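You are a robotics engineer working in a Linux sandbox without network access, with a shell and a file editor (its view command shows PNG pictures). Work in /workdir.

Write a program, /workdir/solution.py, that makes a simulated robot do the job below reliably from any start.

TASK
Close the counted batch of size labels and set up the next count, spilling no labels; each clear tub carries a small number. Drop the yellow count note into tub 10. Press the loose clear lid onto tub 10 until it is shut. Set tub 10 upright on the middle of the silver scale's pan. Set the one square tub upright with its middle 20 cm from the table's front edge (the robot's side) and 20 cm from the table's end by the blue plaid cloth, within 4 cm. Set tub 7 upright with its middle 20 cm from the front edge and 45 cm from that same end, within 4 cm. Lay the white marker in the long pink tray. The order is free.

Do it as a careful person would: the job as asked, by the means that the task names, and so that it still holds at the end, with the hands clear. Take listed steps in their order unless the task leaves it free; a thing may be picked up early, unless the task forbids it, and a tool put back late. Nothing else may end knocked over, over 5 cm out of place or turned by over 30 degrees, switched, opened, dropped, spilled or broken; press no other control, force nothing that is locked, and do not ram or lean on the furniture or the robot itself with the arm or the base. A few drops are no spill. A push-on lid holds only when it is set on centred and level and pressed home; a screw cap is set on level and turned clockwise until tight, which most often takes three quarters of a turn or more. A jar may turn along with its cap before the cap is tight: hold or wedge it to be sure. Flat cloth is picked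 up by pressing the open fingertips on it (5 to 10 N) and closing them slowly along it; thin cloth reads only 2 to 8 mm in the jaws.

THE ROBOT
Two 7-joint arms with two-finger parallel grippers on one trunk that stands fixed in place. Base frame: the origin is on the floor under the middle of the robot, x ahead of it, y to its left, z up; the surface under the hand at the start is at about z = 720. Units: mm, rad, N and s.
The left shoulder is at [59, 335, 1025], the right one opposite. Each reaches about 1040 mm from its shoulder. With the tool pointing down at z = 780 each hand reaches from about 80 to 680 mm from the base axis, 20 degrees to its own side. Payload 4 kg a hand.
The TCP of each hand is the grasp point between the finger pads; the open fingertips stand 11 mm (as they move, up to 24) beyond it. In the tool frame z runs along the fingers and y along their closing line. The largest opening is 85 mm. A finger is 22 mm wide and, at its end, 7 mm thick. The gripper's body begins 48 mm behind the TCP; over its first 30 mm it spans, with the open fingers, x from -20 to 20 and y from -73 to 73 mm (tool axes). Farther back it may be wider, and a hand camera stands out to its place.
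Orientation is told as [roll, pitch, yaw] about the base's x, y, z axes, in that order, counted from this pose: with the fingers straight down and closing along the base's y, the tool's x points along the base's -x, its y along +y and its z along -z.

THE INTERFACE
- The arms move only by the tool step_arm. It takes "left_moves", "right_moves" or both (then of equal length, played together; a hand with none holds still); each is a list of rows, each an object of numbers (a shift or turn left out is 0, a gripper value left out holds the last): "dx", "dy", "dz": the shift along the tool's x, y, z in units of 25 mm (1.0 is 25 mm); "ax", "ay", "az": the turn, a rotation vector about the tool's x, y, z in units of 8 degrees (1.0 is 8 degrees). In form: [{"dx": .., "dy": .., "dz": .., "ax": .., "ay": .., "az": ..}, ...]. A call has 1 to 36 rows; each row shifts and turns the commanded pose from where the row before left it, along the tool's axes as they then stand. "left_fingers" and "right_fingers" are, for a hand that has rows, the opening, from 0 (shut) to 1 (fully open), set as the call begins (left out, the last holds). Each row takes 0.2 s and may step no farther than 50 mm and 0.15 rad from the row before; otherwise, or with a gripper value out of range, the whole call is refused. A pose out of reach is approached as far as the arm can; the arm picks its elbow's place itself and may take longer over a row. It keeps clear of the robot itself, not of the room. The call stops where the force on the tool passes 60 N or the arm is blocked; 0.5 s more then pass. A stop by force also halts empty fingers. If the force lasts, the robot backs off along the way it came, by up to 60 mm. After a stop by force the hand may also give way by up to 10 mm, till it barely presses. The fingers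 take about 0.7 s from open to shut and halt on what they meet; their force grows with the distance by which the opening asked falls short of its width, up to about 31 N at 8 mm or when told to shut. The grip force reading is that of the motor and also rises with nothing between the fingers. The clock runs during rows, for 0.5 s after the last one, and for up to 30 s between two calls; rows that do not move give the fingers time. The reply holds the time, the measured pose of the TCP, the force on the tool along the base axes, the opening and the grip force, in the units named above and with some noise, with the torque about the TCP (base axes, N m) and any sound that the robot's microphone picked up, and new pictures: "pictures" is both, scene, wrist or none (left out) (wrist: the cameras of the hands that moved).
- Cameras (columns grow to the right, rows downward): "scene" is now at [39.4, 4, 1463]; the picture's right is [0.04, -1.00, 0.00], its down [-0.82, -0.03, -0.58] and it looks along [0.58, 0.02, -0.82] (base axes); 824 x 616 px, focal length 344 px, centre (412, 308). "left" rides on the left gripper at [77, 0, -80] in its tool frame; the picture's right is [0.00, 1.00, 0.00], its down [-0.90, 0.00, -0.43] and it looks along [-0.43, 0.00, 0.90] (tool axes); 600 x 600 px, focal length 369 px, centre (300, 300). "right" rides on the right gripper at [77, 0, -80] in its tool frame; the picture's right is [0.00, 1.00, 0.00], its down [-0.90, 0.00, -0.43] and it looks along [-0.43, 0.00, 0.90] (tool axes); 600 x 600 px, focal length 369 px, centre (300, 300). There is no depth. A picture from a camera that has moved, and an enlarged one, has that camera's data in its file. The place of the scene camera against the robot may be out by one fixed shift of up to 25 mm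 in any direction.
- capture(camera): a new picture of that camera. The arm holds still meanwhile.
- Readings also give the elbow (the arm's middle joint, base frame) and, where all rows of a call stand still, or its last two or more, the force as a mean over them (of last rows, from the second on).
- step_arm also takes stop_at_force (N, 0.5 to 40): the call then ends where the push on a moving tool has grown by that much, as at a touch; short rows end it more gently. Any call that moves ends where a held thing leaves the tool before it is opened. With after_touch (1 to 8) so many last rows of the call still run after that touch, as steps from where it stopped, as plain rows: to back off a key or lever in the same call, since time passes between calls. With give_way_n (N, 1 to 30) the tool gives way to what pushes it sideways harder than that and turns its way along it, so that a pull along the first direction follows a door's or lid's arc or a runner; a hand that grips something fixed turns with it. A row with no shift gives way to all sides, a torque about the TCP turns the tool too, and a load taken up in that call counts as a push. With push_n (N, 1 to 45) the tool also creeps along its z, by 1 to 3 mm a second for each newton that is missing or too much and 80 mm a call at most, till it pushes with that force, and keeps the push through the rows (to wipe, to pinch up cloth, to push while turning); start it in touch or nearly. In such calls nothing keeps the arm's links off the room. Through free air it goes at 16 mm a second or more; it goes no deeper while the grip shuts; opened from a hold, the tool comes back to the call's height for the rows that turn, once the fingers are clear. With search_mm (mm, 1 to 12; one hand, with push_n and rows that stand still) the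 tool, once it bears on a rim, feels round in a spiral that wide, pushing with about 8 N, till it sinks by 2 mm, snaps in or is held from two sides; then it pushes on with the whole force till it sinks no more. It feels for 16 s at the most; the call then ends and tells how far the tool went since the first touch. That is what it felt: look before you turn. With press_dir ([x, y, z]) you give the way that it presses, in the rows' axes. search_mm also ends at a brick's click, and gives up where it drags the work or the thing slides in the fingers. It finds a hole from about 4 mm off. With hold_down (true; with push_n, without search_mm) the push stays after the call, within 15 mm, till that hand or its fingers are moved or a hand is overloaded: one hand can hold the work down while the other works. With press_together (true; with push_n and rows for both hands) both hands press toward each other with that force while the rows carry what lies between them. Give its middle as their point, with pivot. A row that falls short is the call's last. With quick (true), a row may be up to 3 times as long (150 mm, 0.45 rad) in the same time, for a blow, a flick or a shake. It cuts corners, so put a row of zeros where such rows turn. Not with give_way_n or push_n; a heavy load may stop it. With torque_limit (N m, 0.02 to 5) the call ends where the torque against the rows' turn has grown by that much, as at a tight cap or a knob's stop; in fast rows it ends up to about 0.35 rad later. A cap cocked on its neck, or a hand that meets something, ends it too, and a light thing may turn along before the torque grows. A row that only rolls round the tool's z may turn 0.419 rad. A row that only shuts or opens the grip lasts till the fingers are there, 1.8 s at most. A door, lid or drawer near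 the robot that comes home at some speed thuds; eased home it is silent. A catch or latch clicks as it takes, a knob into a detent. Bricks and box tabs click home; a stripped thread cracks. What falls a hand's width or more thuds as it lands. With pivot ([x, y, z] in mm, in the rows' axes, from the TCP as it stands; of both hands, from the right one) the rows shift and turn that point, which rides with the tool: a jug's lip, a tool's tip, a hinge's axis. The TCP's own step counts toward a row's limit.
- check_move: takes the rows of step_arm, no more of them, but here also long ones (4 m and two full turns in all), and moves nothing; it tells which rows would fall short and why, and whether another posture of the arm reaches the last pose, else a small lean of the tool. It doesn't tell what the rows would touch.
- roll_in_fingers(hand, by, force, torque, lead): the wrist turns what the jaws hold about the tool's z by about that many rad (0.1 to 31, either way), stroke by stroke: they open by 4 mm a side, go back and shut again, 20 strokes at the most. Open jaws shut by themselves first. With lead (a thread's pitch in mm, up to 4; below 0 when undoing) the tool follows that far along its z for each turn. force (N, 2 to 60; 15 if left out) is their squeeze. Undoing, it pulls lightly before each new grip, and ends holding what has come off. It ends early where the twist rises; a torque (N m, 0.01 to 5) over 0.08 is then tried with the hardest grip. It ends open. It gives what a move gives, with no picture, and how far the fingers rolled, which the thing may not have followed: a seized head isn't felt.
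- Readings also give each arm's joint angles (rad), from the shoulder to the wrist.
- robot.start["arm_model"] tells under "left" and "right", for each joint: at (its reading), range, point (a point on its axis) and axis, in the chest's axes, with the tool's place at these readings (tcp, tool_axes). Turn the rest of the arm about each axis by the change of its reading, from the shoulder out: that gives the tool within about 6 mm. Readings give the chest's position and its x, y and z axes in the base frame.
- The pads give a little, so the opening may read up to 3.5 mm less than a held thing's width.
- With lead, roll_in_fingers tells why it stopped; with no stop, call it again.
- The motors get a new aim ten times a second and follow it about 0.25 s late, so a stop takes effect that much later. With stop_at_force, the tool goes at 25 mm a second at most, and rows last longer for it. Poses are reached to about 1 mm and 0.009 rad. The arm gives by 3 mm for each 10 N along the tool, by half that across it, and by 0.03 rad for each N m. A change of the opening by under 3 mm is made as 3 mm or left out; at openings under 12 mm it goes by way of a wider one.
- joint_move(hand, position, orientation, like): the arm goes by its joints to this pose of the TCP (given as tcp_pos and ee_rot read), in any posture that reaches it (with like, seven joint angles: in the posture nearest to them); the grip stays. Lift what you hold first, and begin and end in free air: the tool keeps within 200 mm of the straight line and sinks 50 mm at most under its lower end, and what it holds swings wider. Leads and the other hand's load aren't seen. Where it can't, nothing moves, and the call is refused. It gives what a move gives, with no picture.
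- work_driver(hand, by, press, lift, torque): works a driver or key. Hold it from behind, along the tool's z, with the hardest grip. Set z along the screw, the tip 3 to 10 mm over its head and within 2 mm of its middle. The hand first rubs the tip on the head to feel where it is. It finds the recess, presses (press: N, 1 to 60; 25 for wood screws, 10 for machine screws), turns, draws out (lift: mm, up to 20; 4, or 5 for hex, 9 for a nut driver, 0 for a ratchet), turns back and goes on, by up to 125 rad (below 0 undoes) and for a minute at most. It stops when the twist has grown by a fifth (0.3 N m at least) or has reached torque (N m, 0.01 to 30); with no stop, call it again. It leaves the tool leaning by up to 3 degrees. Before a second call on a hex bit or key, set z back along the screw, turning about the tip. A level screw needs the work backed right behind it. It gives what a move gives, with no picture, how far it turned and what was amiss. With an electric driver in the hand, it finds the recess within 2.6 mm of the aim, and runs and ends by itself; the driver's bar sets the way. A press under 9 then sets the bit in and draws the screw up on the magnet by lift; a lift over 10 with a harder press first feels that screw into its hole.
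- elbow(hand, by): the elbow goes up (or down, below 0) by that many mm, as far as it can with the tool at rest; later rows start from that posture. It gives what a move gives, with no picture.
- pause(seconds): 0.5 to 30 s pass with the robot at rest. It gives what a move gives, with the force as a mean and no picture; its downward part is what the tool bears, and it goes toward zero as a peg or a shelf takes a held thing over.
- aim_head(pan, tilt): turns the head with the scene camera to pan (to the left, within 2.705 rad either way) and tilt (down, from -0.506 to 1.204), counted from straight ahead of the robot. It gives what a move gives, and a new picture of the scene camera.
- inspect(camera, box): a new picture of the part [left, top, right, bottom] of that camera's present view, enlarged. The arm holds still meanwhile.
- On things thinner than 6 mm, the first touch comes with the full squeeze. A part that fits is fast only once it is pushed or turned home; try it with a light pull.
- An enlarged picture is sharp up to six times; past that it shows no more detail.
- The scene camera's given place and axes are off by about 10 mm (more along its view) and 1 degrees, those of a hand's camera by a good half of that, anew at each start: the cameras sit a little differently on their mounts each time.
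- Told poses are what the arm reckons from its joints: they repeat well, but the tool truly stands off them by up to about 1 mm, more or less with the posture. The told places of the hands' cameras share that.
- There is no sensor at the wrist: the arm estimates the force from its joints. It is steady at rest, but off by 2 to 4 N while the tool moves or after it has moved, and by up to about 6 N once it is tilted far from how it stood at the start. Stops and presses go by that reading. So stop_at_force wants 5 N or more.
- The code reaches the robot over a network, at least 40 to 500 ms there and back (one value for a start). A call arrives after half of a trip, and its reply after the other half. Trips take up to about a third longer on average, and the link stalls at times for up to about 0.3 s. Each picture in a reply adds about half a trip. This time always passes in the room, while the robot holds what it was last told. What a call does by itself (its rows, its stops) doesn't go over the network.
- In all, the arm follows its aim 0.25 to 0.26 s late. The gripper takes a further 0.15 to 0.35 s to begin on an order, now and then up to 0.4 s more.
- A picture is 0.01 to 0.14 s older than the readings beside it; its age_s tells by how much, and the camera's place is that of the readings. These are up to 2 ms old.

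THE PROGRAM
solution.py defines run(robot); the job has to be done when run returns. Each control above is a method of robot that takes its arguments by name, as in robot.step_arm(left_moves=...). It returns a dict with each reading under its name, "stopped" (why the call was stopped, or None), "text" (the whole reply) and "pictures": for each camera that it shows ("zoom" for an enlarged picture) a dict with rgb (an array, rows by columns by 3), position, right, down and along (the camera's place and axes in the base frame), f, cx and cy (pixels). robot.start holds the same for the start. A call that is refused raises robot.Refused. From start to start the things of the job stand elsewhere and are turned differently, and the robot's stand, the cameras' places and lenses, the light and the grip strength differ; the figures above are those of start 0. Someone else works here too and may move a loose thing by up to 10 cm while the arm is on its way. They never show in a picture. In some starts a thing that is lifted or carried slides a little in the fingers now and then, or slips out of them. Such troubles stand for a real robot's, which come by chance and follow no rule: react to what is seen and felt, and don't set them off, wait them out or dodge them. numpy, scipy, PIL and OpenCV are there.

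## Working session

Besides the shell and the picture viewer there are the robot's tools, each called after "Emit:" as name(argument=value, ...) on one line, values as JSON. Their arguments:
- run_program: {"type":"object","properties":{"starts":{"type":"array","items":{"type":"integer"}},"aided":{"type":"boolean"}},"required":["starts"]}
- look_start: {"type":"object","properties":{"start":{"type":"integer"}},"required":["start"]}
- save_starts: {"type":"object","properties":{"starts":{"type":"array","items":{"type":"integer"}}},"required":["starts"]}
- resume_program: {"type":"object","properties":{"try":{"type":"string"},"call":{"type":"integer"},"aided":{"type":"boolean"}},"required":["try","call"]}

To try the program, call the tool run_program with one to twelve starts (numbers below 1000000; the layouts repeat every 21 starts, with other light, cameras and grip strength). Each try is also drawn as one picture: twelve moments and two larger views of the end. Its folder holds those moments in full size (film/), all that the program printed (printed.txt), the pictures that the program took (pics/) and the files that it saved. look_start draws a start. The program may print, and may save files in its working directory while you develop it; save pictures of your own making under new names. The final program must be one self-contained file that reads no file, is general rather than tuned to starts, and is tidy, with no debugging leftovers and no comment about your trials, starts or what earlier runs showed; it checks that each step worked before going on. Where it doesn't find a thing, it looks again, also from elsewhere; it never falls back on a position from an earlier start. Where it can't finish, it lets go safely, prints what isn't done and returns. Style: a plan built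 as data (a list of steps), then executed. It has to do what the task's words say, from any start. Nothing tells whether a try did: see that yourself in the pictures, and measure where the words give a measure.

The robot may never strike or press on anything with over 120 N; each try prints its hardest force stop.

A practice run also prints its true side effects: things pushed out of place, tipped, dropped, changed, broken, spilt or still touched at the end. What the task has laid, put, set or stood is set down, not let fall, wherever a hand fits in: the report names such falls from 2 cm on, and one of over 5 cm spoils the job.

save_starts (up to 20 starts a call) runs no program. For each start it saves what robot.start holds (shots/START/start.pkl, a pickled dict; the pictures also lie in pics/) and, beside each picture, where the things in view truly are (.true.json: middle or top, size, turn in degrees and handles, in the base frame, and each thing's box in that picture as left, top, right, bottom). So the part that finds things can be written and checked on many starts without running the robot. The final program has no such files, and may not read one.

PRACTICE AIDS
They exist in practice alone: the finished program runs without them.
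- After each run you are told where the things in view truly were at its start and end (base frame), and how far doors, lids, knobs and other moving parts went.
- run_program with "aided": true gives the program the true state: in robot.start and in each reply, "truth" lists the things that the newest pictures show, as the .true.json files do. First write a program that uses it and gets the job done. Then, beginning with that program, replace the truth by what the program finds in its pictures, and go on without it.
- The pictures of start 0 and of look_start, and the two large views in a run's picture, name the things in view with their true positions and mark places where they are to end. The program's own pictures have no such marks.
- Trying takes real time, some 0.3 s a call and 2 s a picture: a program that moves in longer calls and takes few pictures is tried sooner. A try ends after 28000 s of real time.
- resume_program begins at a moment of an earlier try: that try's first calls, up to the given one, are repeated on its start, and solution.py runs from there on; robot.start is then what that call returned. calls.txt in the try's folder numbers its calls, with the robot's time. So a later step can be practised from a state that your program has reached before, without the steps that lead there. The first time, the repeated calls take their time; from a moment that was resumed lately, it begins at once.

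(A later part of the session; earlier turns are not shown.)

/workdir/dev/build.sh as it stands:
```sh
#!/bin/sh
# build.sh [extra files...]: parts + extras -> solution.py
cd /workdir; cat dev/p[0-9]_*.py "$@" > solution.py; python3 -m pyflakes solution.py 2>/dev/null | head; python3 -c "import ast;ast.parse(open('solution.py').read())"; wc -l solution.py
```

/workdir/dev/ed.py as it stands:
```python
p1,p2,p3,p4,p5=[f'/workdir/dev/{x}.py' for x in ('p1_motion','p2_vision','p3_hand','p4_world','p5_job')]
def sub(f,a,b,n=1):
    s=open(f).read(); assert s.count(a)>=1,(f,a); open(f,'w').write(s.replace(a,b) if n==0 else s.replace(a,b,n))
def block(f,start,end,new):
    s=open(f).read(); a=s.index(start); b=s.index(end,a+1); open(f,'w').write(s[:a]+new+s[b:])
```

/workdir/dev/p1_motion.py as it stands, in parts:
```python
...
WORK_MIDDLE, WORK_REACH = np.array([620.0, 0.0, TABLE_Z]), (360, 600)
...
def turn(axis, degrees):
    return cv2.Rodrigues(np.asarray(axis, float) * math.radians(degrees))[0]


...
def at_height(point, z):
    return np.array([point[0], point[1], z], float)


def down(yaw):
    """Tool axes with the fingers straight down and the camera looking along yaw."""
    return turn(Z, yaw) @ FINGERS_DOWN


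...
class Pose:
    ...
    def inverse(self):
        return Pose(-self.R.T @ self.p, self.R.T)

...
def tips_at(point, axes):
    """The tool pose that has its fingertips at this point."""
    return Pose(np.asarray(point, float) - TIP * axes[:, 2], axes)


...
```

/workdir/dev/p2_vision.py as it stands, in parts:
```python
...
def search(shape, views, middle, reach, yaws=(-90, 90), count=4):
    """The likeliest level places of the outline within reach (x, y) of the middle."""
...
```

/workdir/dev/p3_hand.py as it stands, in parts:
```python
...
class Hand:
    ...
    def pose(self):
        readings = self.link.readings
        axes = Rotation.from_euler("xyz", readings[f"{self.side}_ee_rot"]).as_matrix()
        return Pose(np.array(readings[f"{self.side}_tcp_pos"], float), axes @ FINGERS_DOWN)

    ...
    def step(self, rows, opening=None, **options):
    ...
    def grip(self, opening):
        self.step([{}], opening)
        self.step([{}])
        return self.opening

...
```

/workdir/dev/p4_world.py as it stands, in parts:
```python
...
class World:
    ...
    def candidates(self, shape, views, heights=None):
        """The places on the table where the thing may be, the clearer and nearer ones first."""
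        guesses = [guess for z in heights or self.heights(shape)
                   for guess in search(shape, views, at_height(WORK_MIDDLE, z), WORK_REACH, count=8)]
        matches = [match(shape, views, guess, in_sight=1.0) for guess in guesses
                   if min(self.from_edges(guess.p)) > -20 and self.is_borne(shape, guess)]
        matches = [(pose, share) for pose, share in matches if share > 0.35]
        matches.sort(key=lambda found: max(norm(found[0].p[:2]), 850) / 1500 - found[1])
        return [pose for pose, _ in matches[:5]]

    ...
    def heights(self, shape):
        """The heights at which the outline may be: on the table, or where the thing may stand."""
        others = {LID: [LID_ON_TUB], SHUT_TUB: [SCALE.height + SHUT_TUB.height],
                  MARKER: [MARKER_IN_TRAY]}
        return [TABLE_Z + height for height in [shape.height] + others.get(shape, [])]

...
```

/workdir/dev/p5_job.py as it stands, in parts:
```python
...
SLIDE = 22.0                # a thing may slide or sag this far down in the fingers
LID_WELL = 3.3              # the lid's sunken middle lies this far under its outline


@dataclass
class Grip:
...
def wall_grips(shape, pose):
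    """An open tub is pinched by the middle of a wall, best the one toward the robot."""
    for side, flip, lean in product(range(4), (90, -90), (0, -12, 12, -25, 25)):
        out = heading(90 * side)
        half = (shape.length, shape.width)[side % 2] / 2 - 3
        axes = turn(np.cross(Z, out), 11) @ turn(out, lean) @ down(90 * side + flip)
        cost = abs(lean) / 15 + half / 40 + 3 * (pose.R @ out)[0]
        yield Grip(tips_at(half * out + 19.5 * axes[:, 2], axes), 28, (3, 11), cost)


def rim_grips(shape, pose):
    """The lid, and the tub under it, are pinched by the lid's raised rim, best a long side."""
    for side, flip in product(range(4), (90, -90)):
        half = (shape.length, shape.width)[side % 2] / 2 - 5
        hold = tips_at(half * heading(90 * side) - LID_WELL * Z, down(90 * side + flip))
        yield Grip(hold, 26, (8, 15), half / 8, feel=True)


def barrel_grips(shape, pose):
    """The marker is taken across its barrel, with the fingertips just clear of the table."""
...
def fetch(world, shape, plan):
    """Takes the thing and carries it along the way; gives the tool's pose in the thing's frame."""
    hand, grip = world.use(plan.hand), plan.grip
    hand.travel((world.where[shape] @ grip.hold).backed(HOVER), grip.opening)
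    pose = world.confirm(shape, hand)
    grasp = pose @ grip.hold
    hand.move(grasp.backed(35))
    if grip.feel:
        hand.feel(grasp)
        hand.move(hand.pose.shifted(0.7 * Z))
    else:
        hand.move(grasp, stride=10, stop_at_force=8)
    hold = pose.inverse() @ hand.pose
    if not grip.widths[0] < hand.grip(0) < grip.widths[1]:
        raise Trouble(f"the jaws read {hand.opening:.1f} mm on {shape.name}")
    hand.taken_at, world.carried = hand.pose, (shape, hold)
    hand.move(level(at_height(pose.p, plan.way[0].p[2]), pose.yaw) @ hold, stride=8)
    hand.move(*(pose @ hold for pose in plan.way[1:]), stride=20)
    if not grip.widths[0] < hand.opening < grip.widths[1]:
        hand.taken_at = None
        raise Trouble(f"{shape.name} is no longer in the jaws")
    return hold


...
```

View /workdir/my/a.png

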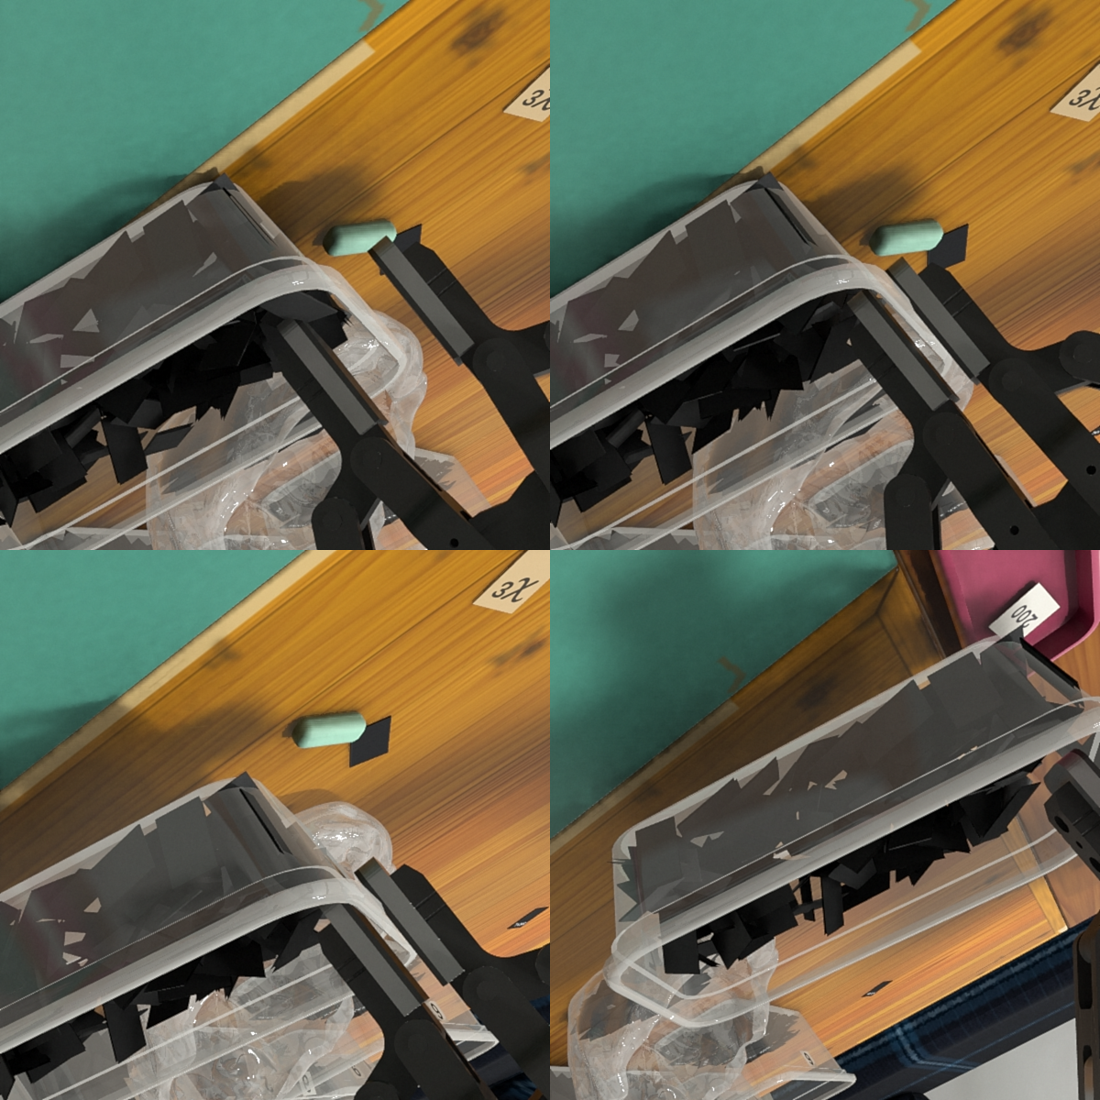

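```bash
cd /workdir && cat > /tmp/e.py <<'EOF'
exec(open('/workdir/dev/ed.py').read())
sub(p5,'''LID_WELL = 3.3              # the lid's sunken middle lies this far under its outline
''','''LID_WELL = 3.3              # the lid's sunken middle lies this far under its outline
HEAP = 25.0                 # the labels in a tub lie up to this high over the table
''')
sub(p5,'''    """An open tub is pinched by the middle of a wall, best the one toward the robot."""
''','''    """An open tub is pinched by the middle of a wall, best the one toward the robot.

    The fingertips stay over the labels, and the outer one meets the wall first."""
''')
sub(p5,'''        half = (shape.length, shape.width)[side % 2] / 2 - 3
        axes = turn(np.cross(Z, out), 11) @ turn(out, lean) @ down(90 * side + flip)
        cost = abs(lean) / 15 + half / 40 + 3 * (pose.R @ out)[0]
        yield Grip(tips_at(half * out + 19.5 * axes[:, 2], axes), 28, (3, 11), cost)
''','''        half = (shape.length, shape.width)[side % 2] / 2 - 5
        axes = turn(np.cross(Z, out), 11) @ turn(out, lean) @ down(90 * side + flip)
        depth = min(19.5, shape.height - HEAP - 11 * abs(axes[2, 0]))
        cost = abs(lean) / 15 + half / 40 + 3 * (pose.R @ out)[0]
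        yield Grip(tips_at(half * out + depth * axes[:, 2], axes), 25, (3, 11), cost)
''')
sub(p5,'''    hold = pose.inverse() @ hand.pose
    if not grip.widths[0] < hand.grip(0) < grip.widths[1]:
''','''    hold = pose.inverse() @ hand.pose
    hand.step([{}], grip.widths[1])
    if not grip.widths[0] < hand.grip(0) < grip.widths[1]:
''')
sub(p4,'''        guesses = [guess for z in heights or self.heights(shape)
                   for guess in search(shape, views, at_height(WORK_MIDDLE, z), WORK_REACH, count=8)]
''','''        middles = [at_height(WORK_MIDDLE, z) for z in heights or self.heights(shape)]
        guesses = [guess for middle in middles
                   for guess in search(shape, views, middle, WORK_REACH, count=8)]
''')
EOF
python3 /tmp/e.py && dev/build.sh dev/debug.py && awk 'length>100{print FILENAME": "FNR}' dev/p[0-9]_*.py; cat dev/lc.sh
```

```text
1684 solution.py
#!/usr/bin/env python3
# lc.sh run from to: lg with repeated 'change' lines folded
import sys,subprocess,re
out=subprocess.run(['/workdir/dev/lg.sh',*sys.argv[1:]],capture_output=True,text=True).stdout.splitlines()
buf=[];last=None
for l in out:
    m=re.match(r'\[(\d+)\] change (\d+) ?(\(.*?\))?',l)
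    if m:
        t=m[3] or ''
        buf.append(m[2]+(' '+t if t!=last else '')); last=t; continue
    if buf: print('     ch',' '.join(buf)); buf=[]
    print(l)
if buf: print('     ch',' '.join(buf))
```

Emit:
run_program(starts=[21018,21001,21002,21005,21008,21011])

```text
start 21018: the program ran to its end; ended at 638 s after 318 calls; force stops 0; side effects: none; picture: runs/087_start21018/film.png
truly, at the start (base frame, mm): count note middle [540.0, 310.0, 721.0], its own corners [[511.0, 323.0, 722.0], [526.0, 282.0, 722.0], [569.0, 297.0, 720.0], [554.0, 338.0, 720.0]], 100% lying open; number 10 tub middle [487.0, 102.0, 749.0], turned -87.0 degrees; kitchen scale pan top [488.0, -250.0, 738.0], turned -90.0 degrees; marker pen middle [734.0, 58.0, 727.0], turned -37.0 degrees; pen tray top [626.0, -185.0, 724.0], turned -90.0 degrees; number 7 tub middle [828.0, -34.0, 742.0], turned -101.0 degrees; work table top [715.0, -300.0, 720.0], turned -90.0 degrees; square number 8 tub middle [749.0, 257.0, 756.0], turned -90.0 degrees; kitchen scale middle [470.0, -250.0, 729.0], turned -90.0 degrees; tub lid middle [500.0, -70.0, 723.0], turned -90.0 degrees; kitchen scale tare button middle [384.0, -305.0, 739.0], slid to -0.0 (shut 0.0, open 2.0); long pink tray middle [626.0, -185.0, 725.0], turned -90.0 degrees; count slip middle [627.0, -3.0, 724.0], its own corners [[615.0, 5.0, 725.0], [620.0, -16.0, 725.0], [638.0, -11.0, 725.0], [633.0, 10.0, 725.0]], 100% lying open; xxxl size label middle [692.0, 232.0, 728.0], its own corners [[698.0, 244.0, 730.0], [686.0, 244.0, 725.0], [685.0, 220.0, 726.0], [698.0, 220.0, 733.0]], 100% lying open; xxxl size label middle [700.0, 264.0, 729.0], its own corners [[709.0, 274.0, 730.0], [695.0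, 277.0, 729.0], [691.0, 253.0, 728.0], [704.0, 251.0, 730.0]], 100% lying open; xxxl size label middle [697.0, 293.0, 727.0], its own corners [[703.0, 306.0, 725.0], [689.0, 304.0, 725.0], [692.0, 280.0, 727.0], [706.0, 282.0, 728.0]], 100% lying open
truly, at the end (base frame, mm): count note middle [558.0, -266.0, 764.0], its own corners [[562.0, -289.0, 786.0], [555.0, -289.0, 742.0], [555.0, -243.0, 742.0], [562.0, -243.0, 786.0]], 30% lying open; number 10 tub middle [490.0, -251.0, 767.0], turned -89.0 degrees; kitchen scale pan top [488.0, -250.0, 738.0], turned -90.0 degrees; marker pen middle [623.0, -189.0, 731.0], turned 0.0 degrees; pen tray top [622.0, -185.0, 724.0], turned -90.0 degrees; number 7 tub middle [532.0, 99.0, 742.0], turned -101.0 degrees; work table top [715.0, -300.0, 720.0], turned -90.0 degrees; square number 8 tub middle [534.0, 349.0, 756.0], turned -90.0 degrees; xxxl size label middle [499.0, 398.0, 728.0], its own corners [[489.0, 407.0, 726.0], [486.0, 393.0, 728.0], [510.0, 389.0, 729.0], [512.0, 403.0, 728.0]], 100% lying open; xxxl size label middle [483.0, 385.0, 727.0], its own corners [[488.0, 398.0, 725.0], [474.0, 396.0, 725.0], [478.0, 372.0, 727.0], [492.0, 375.0, 728.0]], 100% lying open; xxxl size label middle [489.0, 380.0, 730.0], its own corners [[493.0, 366.0, 731.0], [502.0, 377.0, 732.0], [485.0, 393.0, 727.0], [475.0, 382.0, 728.0]], 100% lying open; xxxl size label middle [517.0, 403.0, 729.0], its own corners [[504.0, 409.0, 729.0], [505.0, 396.0, 730.0], [529.0, 397.0, 728.0], [528.0, 411.0, 727.0]], 100% lying open; xxxl size label middle [503.0, 394.0, 727.0], its own corners [[516.0, 388.0, 728.0], [504.0, 380.0, 727.0], [491.0, 400.0, 726.0], [502.0, 408.0, 726.0]], 100% lying open; xxxl size label middle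 [513.0, 389.0, 730.0], its own corners [[527.0, 388.0, 730.0], [519.0, 377.0, 729.0], [499.0, 390.0, 731.0], [507.0, 402.0, 732.0]], 100% lying open; xxxl size label middle [504.0, 390.0, 726.0], its own corners [[492.0, 397.0, 726.0], [492.0, 383.0, 726.0], [516.0, 383.0, 726.0], [516.0, 397.0, 726.0]], 100% lying open; xxxl size label middle [486.0, 375.0, 726.0], its own corners [[497.0, 367.0, 726.0], [485.0, 361.0, 728.0], [474.0, 382.0, 725.0], [487.0, 388.0, 726.0]], 100% lying open
truly, parts that move: kitchen scale tare button slides from 0 (shut) to 2 (open) mm: -0 at the start, -0 to -0 on the way, -0 at the end
[318] All steps are done.
calls 318 cpu 38

start 21001: the program ran to its end; ended at 599 s after 305 calls; force stops 0; side effects: none; picture: runs/087_start21001/film.png
truly, at the start (base frame, mm): count note middle [540.0, 310.0, 721.0], its own corners [[511.0, 323.0, 722.0], [526.0, 282.0, 722.0], [569.0, 297.0, 720.0], [554.0, 338.0, 720.0]], 100% lying open; number 10 tub middle [482.0, 89.0, 749.0], turned 14.0 degrees; kitchen scale pan top [488.0, -250.0, 738.0], turned -90.0 degrees; marker pen middle [734.0, 58.0, 727.0], turned -37.0 degrees; pen tray top [625.0, -185.0, 724.0], turned -90.0 degrees; number 7 tub middle [828.0, -34.0, 742.0], turned -101.0 degrees; work table top [715.0, -300.0, 720.0], turned -90.0 degrees; square number 8 tub middle [750.0, 256.0, 756.0], turned -90.0 degrees; kitchen scale middle [470.0, -250.0, 729.0], turned -90.0 degrees; tub lid middle [500.0, -70.0, 723.0], turned -90.0 degrees; long pink tray middle [625.0, -185.0, 725.0], turned -90.0 degrees; kitchen scale tare button middle [384.0, -305.0, 739.0], slid to -0.0 (shut 0.0, open 2.0); count slip middle [626.0, -3.0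, 724.0], its own corners [[615.0, 5.0, 725.0], [620.0, -16.0, 725.0], [638.0, -12.0, 725.0], [633.0, 10.0, 725.0]], 100% lying open; xxxl size label middle [692.0, 232.0, 728.0], its own corners [[699.0, 244.0, 730.0], [686.0, 243.0, 725.0], [685.0, 220.0, 726.0], [698.0, 220.0, 733.0]], 100% lying open; xxxl size label middle [700.0, 264.0, 729.0], its own corners [[709.0, 274.0, 730.0], [695.0, 277.0, 729.0], [691.0, 253.0, 728.0], [704.0, 251.0, 730.0]], 100% lying open; xxxl size label middle [698.0, 224.0, 729.0], its own corners [[694.0, 237.0, 727.0], [707.0, 235.0, 731.0], [703.0, 211.0, 731.0], [690.0, 213.0, 728.0]], 100% lying open
truly, at the end (base frame, mm): number 10 tub middle [488.0, -252.0, 767.0], turned 0.0 degrees; kitchen scale pan top [488.0, -250.0, 738.0], turned -90.0 degrees; marker pen middle [622.0, -190.0, 731.0], turned 0.0 degrees; pen tray top [620.0, -186.0, 724.0], turned -91.0 degrees; number 7 tub middle [531.0, 97.0, 742.0], turned -101.0 degrees; work table top [715.0, -300.0, 720.0], turned -90.0 degrees; square number 8 tub middle [533.0, 347.0, 756.0], turned -90.0 degrees; xxxl size label middle [496.0, 397.0, 728.0], its own corners [[486.0, 406.0, 727.0], [483.0, 393.0, 728.0], [507.0, 388.0, 729.0], [509.0, 402.0, 728.0]], 100% lying open; xxxl size label middle [480.0, 384.0, 727.0], its own corners [[485.0, 397.0, 725.0], [471.0, 395.0, 725.0], [475.0, 371.0, 727.0], [489.0, 373.0, 728.0]], 100% lying open; xxxl size label middle [514.0, 402.0, 729.0], its own corners [[502.0, 408.0, 729.0], [502.0, 394.0, 730.0], [526.0, 396.0, 728.0], [525.0, 410.0, 727.0]], 100% lying open; xxxl size label middle [487.0, 378.0, 730.0], its own corners [[490.0, 364.0, 731.0], [500.0, 374.0, 732.0], [483.0, 391.0, 728.0], [473.0, 381.0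, 728.0]], 100% lying open; xxxl size label middle [510.0, 388.0, 730.0], its own corners [[523.0, 387.0, 730.0], [516.0, 375.0, 729.0], [496.0, 388.0, 731.0], [504.0, 400.0, 732.0]], 100% lying open; xxxl size label middle [501.0, 389.0, 726.0], its own corners [[489.0, 396.0, 726.0], [489.0, 382.0, 726.0], [513.0, 382.0, 726.0], [513.0, 396.0, 726.0]], 100% lying open; xxxl size label middle [483.0, 374.0, 726.0], its own corners [[494.0, 366.0, 726.0], [482.0, 360.0, 728.0], [471.0, 381.0, 725.0], [484.0, 387.0, 726.0]], 100% lying open; xxxl size label middle [496.0, 375.0, 729.0], its own corners [[505.0, 365.0, 729.0], [509.0, 378.0, 730.0], [486.0, 385.0, 728.0], [482.0, 372.0, 729.0]], 100% lying open; xxxl size label middle [533.0, 398.0, 730.0], its own corners [[544.0, 406.0, 729.0], [531.0, 412.0, 726.0], [521.0, 390.0, 731.0], [534.0, 385.0, 734.0]], 100% lying open
truly, parts that move: kitchen scale tare button slides from 0 (shut) to 2 (open) mm: -0 at the start, -0 to -0 on the way, -0 at the end
[305] All steps are done.
calls 305 cpu 40

start 21002: the program ran to its end; ended at 1000 s after 444 calls; force stops 0; side effects: none; picture: runs/087_start21002/film.png
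truly, at the start (base frame, mm): count note middle [540.0, 260.0, 721.0], its own corners [[511.0, 273.0, 722.0], [526.0, 232.0, 722.0], [569.0, 247.0, 720.0], [554.0, 288.0, 720.0]], 100% lying open; number 10 tub middle [502.0, 44.0, 749.0], turned 12.0 degrees; kitchen scale pan top [488.0, -300.0, 738.0], turned -90.0 degrees; marker pen middle [734.0, 8.0, 727.0], turned -37.0 degrees; pen tray top [616.0, -240.0, 724.0], turned -90.0 degrees; number 7 tub middle [828.0, -84.0, 742.0], turned -101.0 degrees; square number 8 tub middle [749.0, 207.0, 756.0], turned -90.0 degrees; tub lid middle [500.0, -120.0, 723.0], turned -90.0 degrees; xxxl size label middle [697.0, 243.0, 727.0], its own corners [[703.0, 256.0, 725.0], [689.0, 254.0, 725.0], [692.0, 230.0, 727.0], [706.0, 232.0, 728.0]], 100% lying open; xxxl size label middle [700.0, 214.0, 729.0], its own corners [[709.0, 224.0, 730.0], [695.0, 227.0, 729.0], [691.0, 203.0, 728.0], [704.0, 201.0, 730.0]], 100% lying open; xxxl size label middle [705.0, 236.0, 730.0], its own corners [[709.0, 222.0, 731.0], [718.0, 232.0, 733.0], [702.0, 249.0, 728.0], [692.0, 239.0, 728.0]], 100% lying open; xxxl size label middle [700.0, 233.0, 726.0], its own corners [[712.0, 225.0, 726.0], [699.0, 219.0, 728.0], [689.0, 240.0, 725.0], [702.0, 246.0, 726.0]], 100% lying open; xxxl size label middle [692.0, 182.0, 728.0], its own corners [[698.0, 194.0, 730.0], [686.0, 194.0, 725.0], [685.0, 170.0, 726.0], [698.0, 170.0, 733.0]], 100% lying open; xxxl size label middle [707.0, 208.0, 731.0], its own corners [[699.0, 197.0, 732.0], [693.0, 210.0, 732.0], [715.0, 219.0, 730.0], [721.0, 206.0, 730.0]], 100% lying open; xxl size label middle [701.0, 198.0, 727.0], its own corners [[703.0, 184.0, 726.0], [690.0, 190.0, 725.0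], [699.0, 212.0, 728.0], [712.0, 206.0, 728.0]], 100% lying open; xxxl size label middle [711.0, 207.0, 732.0], its own corners [[698.0, 205.0, 733.0], [707.0, 194.0, 734.0], [725.0, 210.0, 730.0], [715.0, 221.0, 731.0]], 100% lying open
truly, at the end (base frame, mm): count note middle [474.0, -257.0, 782.0], its own corners [[501.0, -269.0, 793.0], [491.0, -232.0, 772.0], [446.0, -244.0, 771.0], [456.0, -281.0, 793.0]], 100% lying open; number 10 tub middle [487.0, -301.0, 767.0], turned 1.0 degrees; marker pen middle [616.0, -243.0, 731.0], turned 1.0 degrees; pen tray top [616.0, -240.0, 724.0], turned -90.0 degrees; number 7 tub middle [532.0, 48.0, 742.0], turned -101.0 degrees; square number 8 tub middle [532.0, 298.0, 756.0], turned -90.0 degrees; tub lid middle [487.0, -301.0, 796.0], turned 180.0 degrees; kitchen scale tare button middle [384.0, -355.0, 739.0], slid to -0.0 (shut 0.0, open 2.0); xxxl size label middle [497.0, 348.0, 728.0], its own corners [[486.0, 358.0, 727.0], [484.0, 344.0, 728.0], [507.0, 339.0, 729.0], [510.0, 353.0, 728.0]], 100% lying open; xxxl size label middle [514.0, 354.0, 729.0], its own corners [[501.0, 359.0, 729.0], [503.0, 345.0, 730.0], [526.0, 348.0, 728.0], [525.0, 362.0, 727.0]], 100% lying open; xxxl size label middle [480.0, 336.0, 727.0], its own corners [[486.0, 348.0, 725.0], [472.0, 346.0, 725.0], [475.0, 323.0, 727.0], [489.0, 325.0, 728.0]], 100% lying open; xxxl size label middle [487.0, 330.0, 730.0], its own corners [[490.0, 316.0, 731.0], [500.0, 326.0, 732.0], [483.0, 343.0, 728.0], [473.0, 333.0, 728.0]], 100% lying open; xxxl size label middle [511.0, 339.0, 730.0], its own corners [[525.0, 338.0, 730.0], [517.0, 327.0, 729.0], [497.0, 340.0, 731.0], [505.0, 351.0, 732.0]], 100% lying open; xxxl size label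 middle [501.0, 340.0, 726.0], its own corners [[489.0, 348.0, 726.0], [489.0, 334.0, 726.0], [513.0, 333.0, 726.0], [513.0, 347.0, 726.0]], 100% lying open; xxxl size label middle [533.0, 350.0, 730.0], its own corners [[543.0, 359.0, 728.0], [529.0, 363.0, 726.0], [523.0, 340.0, 731.0], [536.0, 337.0, 733.0]], 100% lying open; xxxl size label middle [496.0, 326.0, 729.0], its own corners [[506.0, 316.0, 729.0], [510.0, 329.0, 730.0], [487.0, 336.0, 728.0], [483.0, 323.0, 729.0]], 100% lying open
truly, parts that move: kitchen scale tare button slides from 0 (shut) to 2 (open) mm: -0 at the start, -0 to -0 on the way, -0 at the end
[444] All steps are done.
calls 444 cpu 43

start 21005: the program ran to its end; ended at 664 s after 320 calls; force stops 0; side effects: none; picture: runs/087_start21005/film.png
truly, at the start (base frame, mm): count note middle [540.0, 210.0, 721.0], its own corners [[511.0, 223.0, 722.0], [526.0, 182.0, 722.0], [569.0, 197.0, 720.0], [554.0, 238.0, 720.0]], 100% lying open; number 10 tub middle [495.0, -28.0, 749.0], turned -91.0 degrees; kitchen scale pan top [488.0, -350.0, 738.0], turned -90.0 degrees; marker pen middle [734.0, -42.0, 727.0], turned -37.0 degrees; pen tray top [625.0, -285.0, 724.0], turned -90.0 degrees; number 7 tub middle [828.0, -134.0, 742.0], turned -101.0 degrees; square number 8 tub middle [750.0, 156.0, 756.0], turned -90.0 degrees; kitchen scale middle [470.0, -350.0, 729.0], turned -90.0 degrees; kitchen scale tare button middle [384.0, -405.0, 739.0], slid to -0.0 (shut 0.0, open 2.0); xxxl size label middle [697.0, 193.0, 727.0], its own corners [[703.0, 206.0, 725.0], [689.0, 204.0, 725.0], [692.0, 180.0, 727.0], [706.0, 182.0, 728.0]], 100% lying open; xxxl size label middle [705.0, 186.0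, 730.0], its own corners [[709.0, 172.0, 731.0], [718.0, 182.0, 733.0], [702.0, 199.0, 728.0], [692.0, 189.0, 728.0]], 100% lying open; xxxl size label middle [700.0, 164.0, 729.0], its own corners [[709.0, 174.0, 730.0], [695.0, 177.0, 729.0], [691.0, 153.0, 728.0], [704.0, 151.0, 730.0]], 100% lying open; xxxl size label middle [700.0, 182.0, 726.0], its own corners [[712.0, 174.0, 726.0], [699.0, 169.0, 728.0], [689.0, 190.0, 725.0], [702.0, 196.0, 726.0]], 100% lying open; xxxl size label middle [692.0, 132.0, 728.0], its own corners [[698.0, 144.0, 730.0], [686.0, 143.0, 725.0], [685.0, 120.0, 726.0], [698.0, 120.0, 733.0]], 100% lying open; xxxl size label middle [707.0, 158.0, 731.0], its own corners [[699.0, 147.0, 732.0], [693.0, 159.0, 732.0], [715.0, 169.0, 730.0], [721.0, 156.0, 730.0]], 100% lying open; xxxl size label middle [714.0, 206.0, 728.0], its own corners [[703.0, 215.0, 727.0], [701.0, 201.0, 728.0], [724.0, 197.0, 729.0], [727.0, 210.0, 728.0]], 100% lying open
truly, at the end (base frame, mm): count note middle [480.0, -360.0, 756.0], its own corners [[448.0, -360.0, 754.0], [478.0, -328.0, 755.0], [512.0, -359.0, 756.0], [482.0, -392.0, 756.0]], 100% lying open; number 10 tub middle [489.0, -351.0, 767.0], turned -90.0 degrees; kitchen scale pan top [488.0, -350.0, 738.0], turned -90.0 degrees; marker pen middle [627.0, -287.0, 731.0], turned -1.0 degrees; pen tray top [625.0, -285.0, 724.0], turned -90.0 degrees; number 7 tub middle [533.0, -3.0, 742.0], turned -101.0 degrees; square number 8 tub middle [536.0, 249.0, 756.0], turned -90.0 degrees; tub lid middle [489.0, -351.0, 795.0], turned -90.0 degrees; kitchen scale tare button middle [384.0, -405.0, 739.0], slid to -0.0 (shut 0.0, open 2.0); kitchen scale middle [470.0, -350.0, 729.0],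 turned -90.0 degrees; xxxl size label middle [506.0, 301.0, 728.0], its own corners [[497.0, 311.0, 726.0], [492.0, 298.0, 727.0], [515.0, 291.0, 729.0], [519.0, 304.0, 728.0]], 100% lying open; xxxl size label middle [525.0, 305.0, 729.0], its own corners [[513.0, 313.0, 729.0], [513.0, 299.0, 730.0], [536.0, 297.0, 728.0], [537.0, 311.0, 727.0]], 100% lying open; xxxl size label middle [510.0, 296.0, 727.0], its own corners [[522.0, 289.0, 728.0], [509.0, 282.0, 727.0], [498.0, 302.0, 726.0], [510.0, 309.0, 726.0]], 100% lying open; xxxl size label middle [488.0, 287.0, 726.0], its own corners [[494.0, 300.0, 725.0], [480.0, 298.0, 725.0], [483.0, 274.0, 727.0], [497.0, 276.0, 728.0]], 100% lying open; xxxl size label middle [496.0, 282.0, 730.0], its own corners [[499.0, 268.0, 731.0], [509.0, 278.0, 732.0], [493.0, 295.0, 728.0], [482.0, 286.0, 728.0]], 100% lying open; xxxl size label middle [519.0, 292.0, 730.0], its own corners [[533.0, 290.0, 730.0], [524.0, 279.0, 729.0], [506.0, 294.0, 731.0], [515.0, 305.0, 731.0]], 100% lying open
truly, parts that move: kitchen scale tare button slides from 0 (shut) to 2 (open) mm: -0 at the start, -0 to -0 on the way, -0 at the end
[320] All steps are done.
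calls 320 cpu 40

start 21008: the program ran to its end; ended at 711 s after 384 calls; force stops 0; side effects: none; picture: runs/087_start21008/film.png
truly, at the start (base frame, mm): count note middle [590.0, 310.0, 721.0], its own corners [[561.0, 323.0, 722.0], [576.0, 281.0, 722.0], [619.0, 297.0, 720.0], [604.0, 338.0, 720.0]], 100% lying open; number 10 tub middle [487.0, 70.0, 749.0], turned 99.0 degrees; kitchen scale pan top [538.0, -250.0, 738.0], turned -90.0 degrees; marker pen middle [784.0, 58.0, 727.0], turned -37.0 degrees; pen tray top [675.0, -185.0, 724.0], turned -90.0 degrees; number 7 tub middle [878.0, -34.0, 742.0], turned -101.0 degrees; square number 8 tub middle [800.0, 256.0, 756.0], turned -90.0 degrees; kitchen scale middle [520.0, -250.0, 729.0], turned -90.0 degrees; kitchen scale tare button middle [434.0, -305.0, 739.0], slid to -0.0 (shut 0.0, open 2.0); tub lid middle [550.0, -70.0, 723.0], turned -90.0 degrees; long pink tray middle [675.0, -185.0, 725.0], turned -90.0 degrees; xxxl size label middle [742.0, 232.0, 728.0], its own corners [[749.0, 244.0, 730.0], [736.0, 243.0, 725.0], [735.0, 220.0, 726.0], [748.0, 220.0, 733.0]], 100% lying open; xxxl size label middle [750.0, 264.0, 729.0], its own corners [[759.0, 274.0, 730.0], [745.0, 277.0, 729.0], [741.0, 253.0, 728.0], [754.0, 251.0, 730.0]], 100% lying open; xxxl size label middle [748.0, 293.0, 727.0], its own corners [[753.0, 306.0, 725.0], [739.0, 304.0, 725.0], [742.0, 280.0, 727.0], [756.0, 282.0, 728.0]], 100% lying open; xxxl size label middle [748.0, 224.0, 729.0], its own corners [[744.0, 237.0, 727.0], [757.0, 235.0, 731.0], [753.0, 211.0, 731.0], [740.0, 213.0, 728.0]], 100% lying open; xxl size label middle [751.0, 248.0, 727.0], its own corners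 [[753.0, 234.0, 726.0], [740.0, 240.0, 725.0], [749.0, 262.0, 728.0], [762.0, 256.0, 728.0]], 100% lying open
truly, at the end (base frame, mm): count note middle [501.0, -271.0, 758.0], its own corners [[510.0, -245.0, 742.0], [474.0, -270.0, 742.0], [492.0, -296.0, 776.0], [528.0, -270.0, 776.0]], 82% lying open; number 10 tub middle [539.0, -253.0, 767.0], turned 89.0 degrees; kitchen scale pan top [538.0, -250.0, 738.0], turned -90.0 degrees; marker pen middle [675.0, -189.0, 731.0], turned 0.0 degrees; pen tray top [675.0, -185.0, 724.0], turned -90.0 degrees; number 7 tub middle [584.0, 98.0, 742.0], turned -101.0 degrees; square number 8 tub middle [585.0, 350.0, 756.0], turned -90.0 degrees; xxxl size label middle [544.0, 352.0, 749.0], its own corners [[536.0, 340.0, 750.0], [530.0, 353.0, 750.0], [552.0, 363.0, 748.0], [558.0, 350.0, 748.0]], 100% lying open; xxxl size label middle [533.0, 386.0, 727.0], its own corners [[538.0, 398.0, 725.0], [524.0, 396.0, 725.0], [528.0, 373.0, 727.0], [542.0, 375.0, 728.0]], 100% lying open; xxxl size label middle [549.0, 399.0, 728.0], its own corners [[539.0, 408.0, 727.0], [536.0, 394.0, 728.0], [560.0, 390.0, 729.0], [563.0, 403.0, 728.0]], 100% lying open; xxxl size label middle [549.0, 351.0, 750.0], its own corners [[536.0, 348.0, 752.0], [545.0, 338.0, 752.0], [562.0, 354.0, 748.0], [553.0, 364.0, 749.0]], 100% lying open; xxxl size label middle [540.0, 380.0, 730.0], its own corners [[543.0, 366.0, 731.0], [553.0, 376.0, 732.0], [536.0, 393.0, 728.0], [527.0, 383.0, 728.0]], 100% lying open; kitchen scale tare button middle [434.0, -305.0, 739.0], slid to -0.0 (shut 0.0, open 2.0); xxxl size label middle [567.0, 404.0, 729.0], its own corners [[555.0, 410.0, 729.0], [555.0, 396.0, 730.0], [579.0, 397.0, 728.0], [578.0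, 411.0, 727.0]], 100% lying open; xxxl size label middle [554.0, 391.0, 726.0], its own corners [[542.0, 398.0, 726.0], [542.0, 384.0, 726.0], [566.0, 384.0, 726.0], [566.0, 398.0, 726.0]], 100% lying open; xxxl size label middle [549.0, 376.0, 729.0], its own corners [[558.0, 366.0, 729.0], [562.0, 380.0, 730.0], [540.0, 387.0, 728.0], [535.0, 373.0, 729.0]], 100% lying open
truly, parts that move: kitchen scale tare button slides from 0 (shut) to 2 (open) mm: -0 at the start, -0 to -0 on the way, -0 at the end
[384] All steps are done.
calls 384 cpu 45

start 21011: the program ran to its end; ended at 988 s after 475 calls; force stops 0; side effects: none; picture: runs/087_start21011/film.png
truly, at the start (base frame, mm): count note middle [540.0, 260.0, 721.0], its own corners [[511.0, 273.0, 722.0], [526.0, 232.0, 722.0], [569.0, 247.0, 720.0], [554.0, 288.0, 720.0]], 100% lying open; number 10 tub middle [482.0, 59.0, 749.0], turned -152.0 degrees; kitchen scale pan top [488.0, -300.0, 738.0], turned -90.0 degrees; marker pen middle [734.0, 8.0, 727.0], turned -37.0 degrees; pen tray top [625.0, -235.0, 724.0], turned -90.0 degrees; number 7 tub middle [828.0, -84.0, 742.0], turned -101.0 degrees; square number 8 tub middle [750.0, 206.0, 756.0], turned -90.0 degrees; tub lid middle [500.0, -120.0, 723.0], turned -90.0 degrees; kitchen scale middle [470.0, -300.0, 729.0], turned -90.0 degrees; long pink tray middle [625.0, -235.0, 725.0], turned -90.0 degrees; count slip middle [626.0, -53.0, 724.0], its own corners [[615.0, -45.0, 725.0], [620.0, -66.0, 725.0], [638.0, -62.0, 725.0], [633.0, -40.0, 725.0]], 100% lying open; tape tag middle [683.0, -40.0, 721.0], turned -72.0 degrees; kitchen scale tare button middle [384.0, -355.0, 739.0], slid to -0.0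 (shut 0.0, open 2.0); xxxl size label middle [697.0, 243.0, 727.0], its own corners [[703.0, 256.0, 725.0], [689.0, 254.0, 725.0], [692.0, 230.0, 727.0], [706.0, 232.0, 728.0]], 100% lying open; xxxl size label middle [700.0, 214.0, 729.0], its own corners [[709.0, 224.0, 730.0], [695.0, 227.0, 729.0], [691.0, 203.0, 728.0], [704.0, 201.0, 730.0]], 100% lying open; xxxl size label middle [705.0, 236.0, 730.0], its own corners [[709.0, 222.0, 731.0], [718.0, 232.0, 733.0], [702.0, 249.0, 728.0], [692.0, 239.0, 728.0]], 100% lying open
truly, at the end (base frame, mm): count note middle [507.0, -253.0, 770.0], its own corners [[527.0, -271.0, 753.0], [530.0, -231.0, 772.0], [487.0, -236.0, 787.0], [484.0, -275.0, 768.0]], 95% lying open; number 10 tub middle [487.0, -301.0, 767.0], turned -179.0 degrees; kitchen scale pan top [488.0, -300.0, 738.0], turned -90.0 degrees; marker pen middle [624.0, -239.0, 731.0], turned 0.0 degrees; pen tray top [622.0, -235.0, 724.0], turned -91.0 degrees; number 7 tub middle [531.0, 50.0, 742.0], turned -101.0 degrees; square number 8 tub middle [533.0, 298.0, 756.0], turned -90.0 degrees; tub lid middle [487.0, -301.0, 796.0], turned 180.0 degrees; kitchen scale tare button middle [384.0, -355.0, 739.0], slid to -0.0 (shut 0.0, open 2.0); xxxl size label middle [497.0, 348.0, 728.0], its own corners [[487.0, 357.0, 726.0], [484.0, 344.0, 727.0], [508.0, 339.0, 729.0], [511.0, 353.0, 728.0]], 100% lying open; xxxl size label middle [515.0, 353.0, 729.0], its own corners [[503.0, 359.0, 729.0], [503.0, 345.0, 730.0], [527.0, 346.0, 728.0], [527.0, 360.0, 727.0]], 100% lying open; xxxl size label middle [481.0, 335.0, 727.0], its own corners [[486.0, 348.0, 725.0], [472.0, 346.0, 725.0], [476.0, 322.0, 727.0], [490.0, 325.0, 728.0]], 100%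 lying open; xxxl size label middle [488.0, 329.0, 730.0], its own corners [[492.0, 316.0, 731.0], [501.0, 326.0, 732.0], [485.0, 342.0, 728.0], [475.0, 332.0, 728.0]], 100% lying open; xxxl size label middle [511.0, 339.0, 730.0], its own corners [[525.0, 338.0, 730.0], [517.0, 326.0, 729.0], [497.0, 340.0, 731.0], [505.0, 351.0, 732.0]], 100% lying open; xxxl size label middle [502.0, 340.0, 726.0], its own corners [[490.0, 347.0, 726.0], [490.0, 333.0, 726.0], [514.0, 333.0, 726.0], [514.0, 347.0, 726.0]], 100% lying open; xxxl size label middle [534.0, 349.0, 730.0], its own corners [[545.0, 357.0, 729.0], [533.0, 363.0, 726.0], [522.0, 341.0, 731.0], [535.0, 336.0, 734.0]], 100% lying open
truly, parts that move: kitchen scale tare button slides from 0 (shut) to 2 (open) mm: -0 at the start, -0 to -0 on the way, -0 at the end
[475] All steps are done.
calls 475 cpu 41
```

```bash
cd /workdir; for r in runs/087_*; do echo $r; grep -h "PRINT\|heard\|=====" $r/log.txt | cut -c1-150 | awk '{printf "%s | ", $0} END{print ""}' | sed 's/===== //g' | cut -c1-1300; done
```

```text
runs/087_start21001
[0] look over the table | [35] lay the marker in the tray | [66] drop the note into tub 10 | [123] press the lid onto tub 10 | [153] t334 step_ r 1  [434.7  75.4 800.5] [  0.   0. 104.] w 24.0 F [0.2, -0.2, 0.2] ['heard: snap'] | [191] set tub 10 on the scale | [238] set the square tub in its place | [259] set tub 7 in its place | [286] lay the marker in the tray | [292] drop the note into tub 10 | [292] press the lid onto tub 10 | [292] set tub 10 on the scale | [298] set the square tub in its place | [301] set tub 7 in its place | [304] take the hands away | [305] PRINT All steps are done. | 
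runs/087_start21002
[0] look over the table | [35] lay the marker in the tray | [64] drop the note into tub 10 | [135] press the lid onto tub 10 | [166] t371 step_ r 1  [455.5  30.6 800.7] [ -0.  -0. 101.] w 24.0 F [-1.2, -1.2, -0.8] ['heard: snap'] | [203] set tub 10 on the scale | [378] set the square tub in its place | [399] set tub 7 in its place | [426] lay the marker in the tray | [430] drop the note into tub 10 | [430] press the lid onto tub 10 | [430] set tub 10 on the scale | [436] set the square tub in its place | [439] set tub 7 in its place | [442] take the hands away | [444] PRINT All steps are done. | 
runs/087_start21005
[0] look over the table | [35] lay the marker in the tray | [65] drop the note into tub 10 | [136] press the lid onto tub 10 | [189] t402 step_ r 5 {'push_n': 30} [501.5 -23.7 798.1] [  -0.    0. -180.] w 0.0 F [-4.2, -6.5, 30.0] ['heard: snap'] | [211] set tub 10 on the scale | [254] set the square tub in its place | [276] set tub 7 in its place | [303] lay the marker in the tray | [307] drop the note into tub 10 | [307] press the lid onto tub 10 | [307] set tub 10 on the scale | [313] set the square tub in its place | [316] set tub 7 in its place | [319] take the hands away | [320] PRINT All steps are done. | 
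runs/087_start21008
[0] look over the table | [35] lay the marker in the tray | [64] drop the note into tub 10 | [133] press the lid onto tub 10 | [168] t314 step_ r 1  [504.1  19.5 800.8] [ 0. -0.  8.] w 24.0 F [1.0, 0.2, 0.1] ['heard: snap'] | [206] set tub 10 on the scale | [277] set the square tub in its place | [298] set tub 7 in its place | [365] lay the marker in the tray | [370] drop the note into tub 10 | [370] press the lid onto tub 10 | [370] set tub 10 on the scale | [376] set the square tub in its place | [379] set tub 7 in its place | [382] take the hands away | [384] PRINT All steps are done. | 
runs/087_start21011
[0] look over the table | [35] lay the marker in the tray | [65] drop the note into tub 10 | [132] press the lid onto tub 10 | [164] t333 step_ r 1  [455.2  17.6 800.4] [ -0.  -0. 116.] w 24.0 F [0.0, 0.4, -0.6] ['heard: snap'] | [206] set tub 10 on the scale | [410] set the square tub in its place | [431] set tub 7 in its place | [458] lay the marker in the tray | [462] drop the note into tub 10 | [462] press the lid onto tub 10 | [462] set tub 10 on the scale | [468] set the square tub in its place | [471] set tub 7 in its place | [474] take the hands away | [475] PRINT All steps are done. | 
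runs/087_start21018
[0] look over the table | [35] lay the marker in the tray | [66] drop the note into tub 10 | [125] press the lid onto tub 10 | [168] t364 step_ l 4  [485.6 151.1 840.5] [0. 0. 3.] w 24.0 F [-1.4, 0.0, 0.0] ['heard: snap'] | [195] set tub 10 on the scale | [249] set the square tub in its place | [270] set tub 7 in its place | [297] lay the marker in the tray | [304] drop the note into tub 10 | [304] press the lid onto tub 10 | [304] set tub 10 on the scale | [310] set the square tub in its place | [313] set tub 7 in its place | [316] take the hands away | [318] PRINT All steps are done. | 
```

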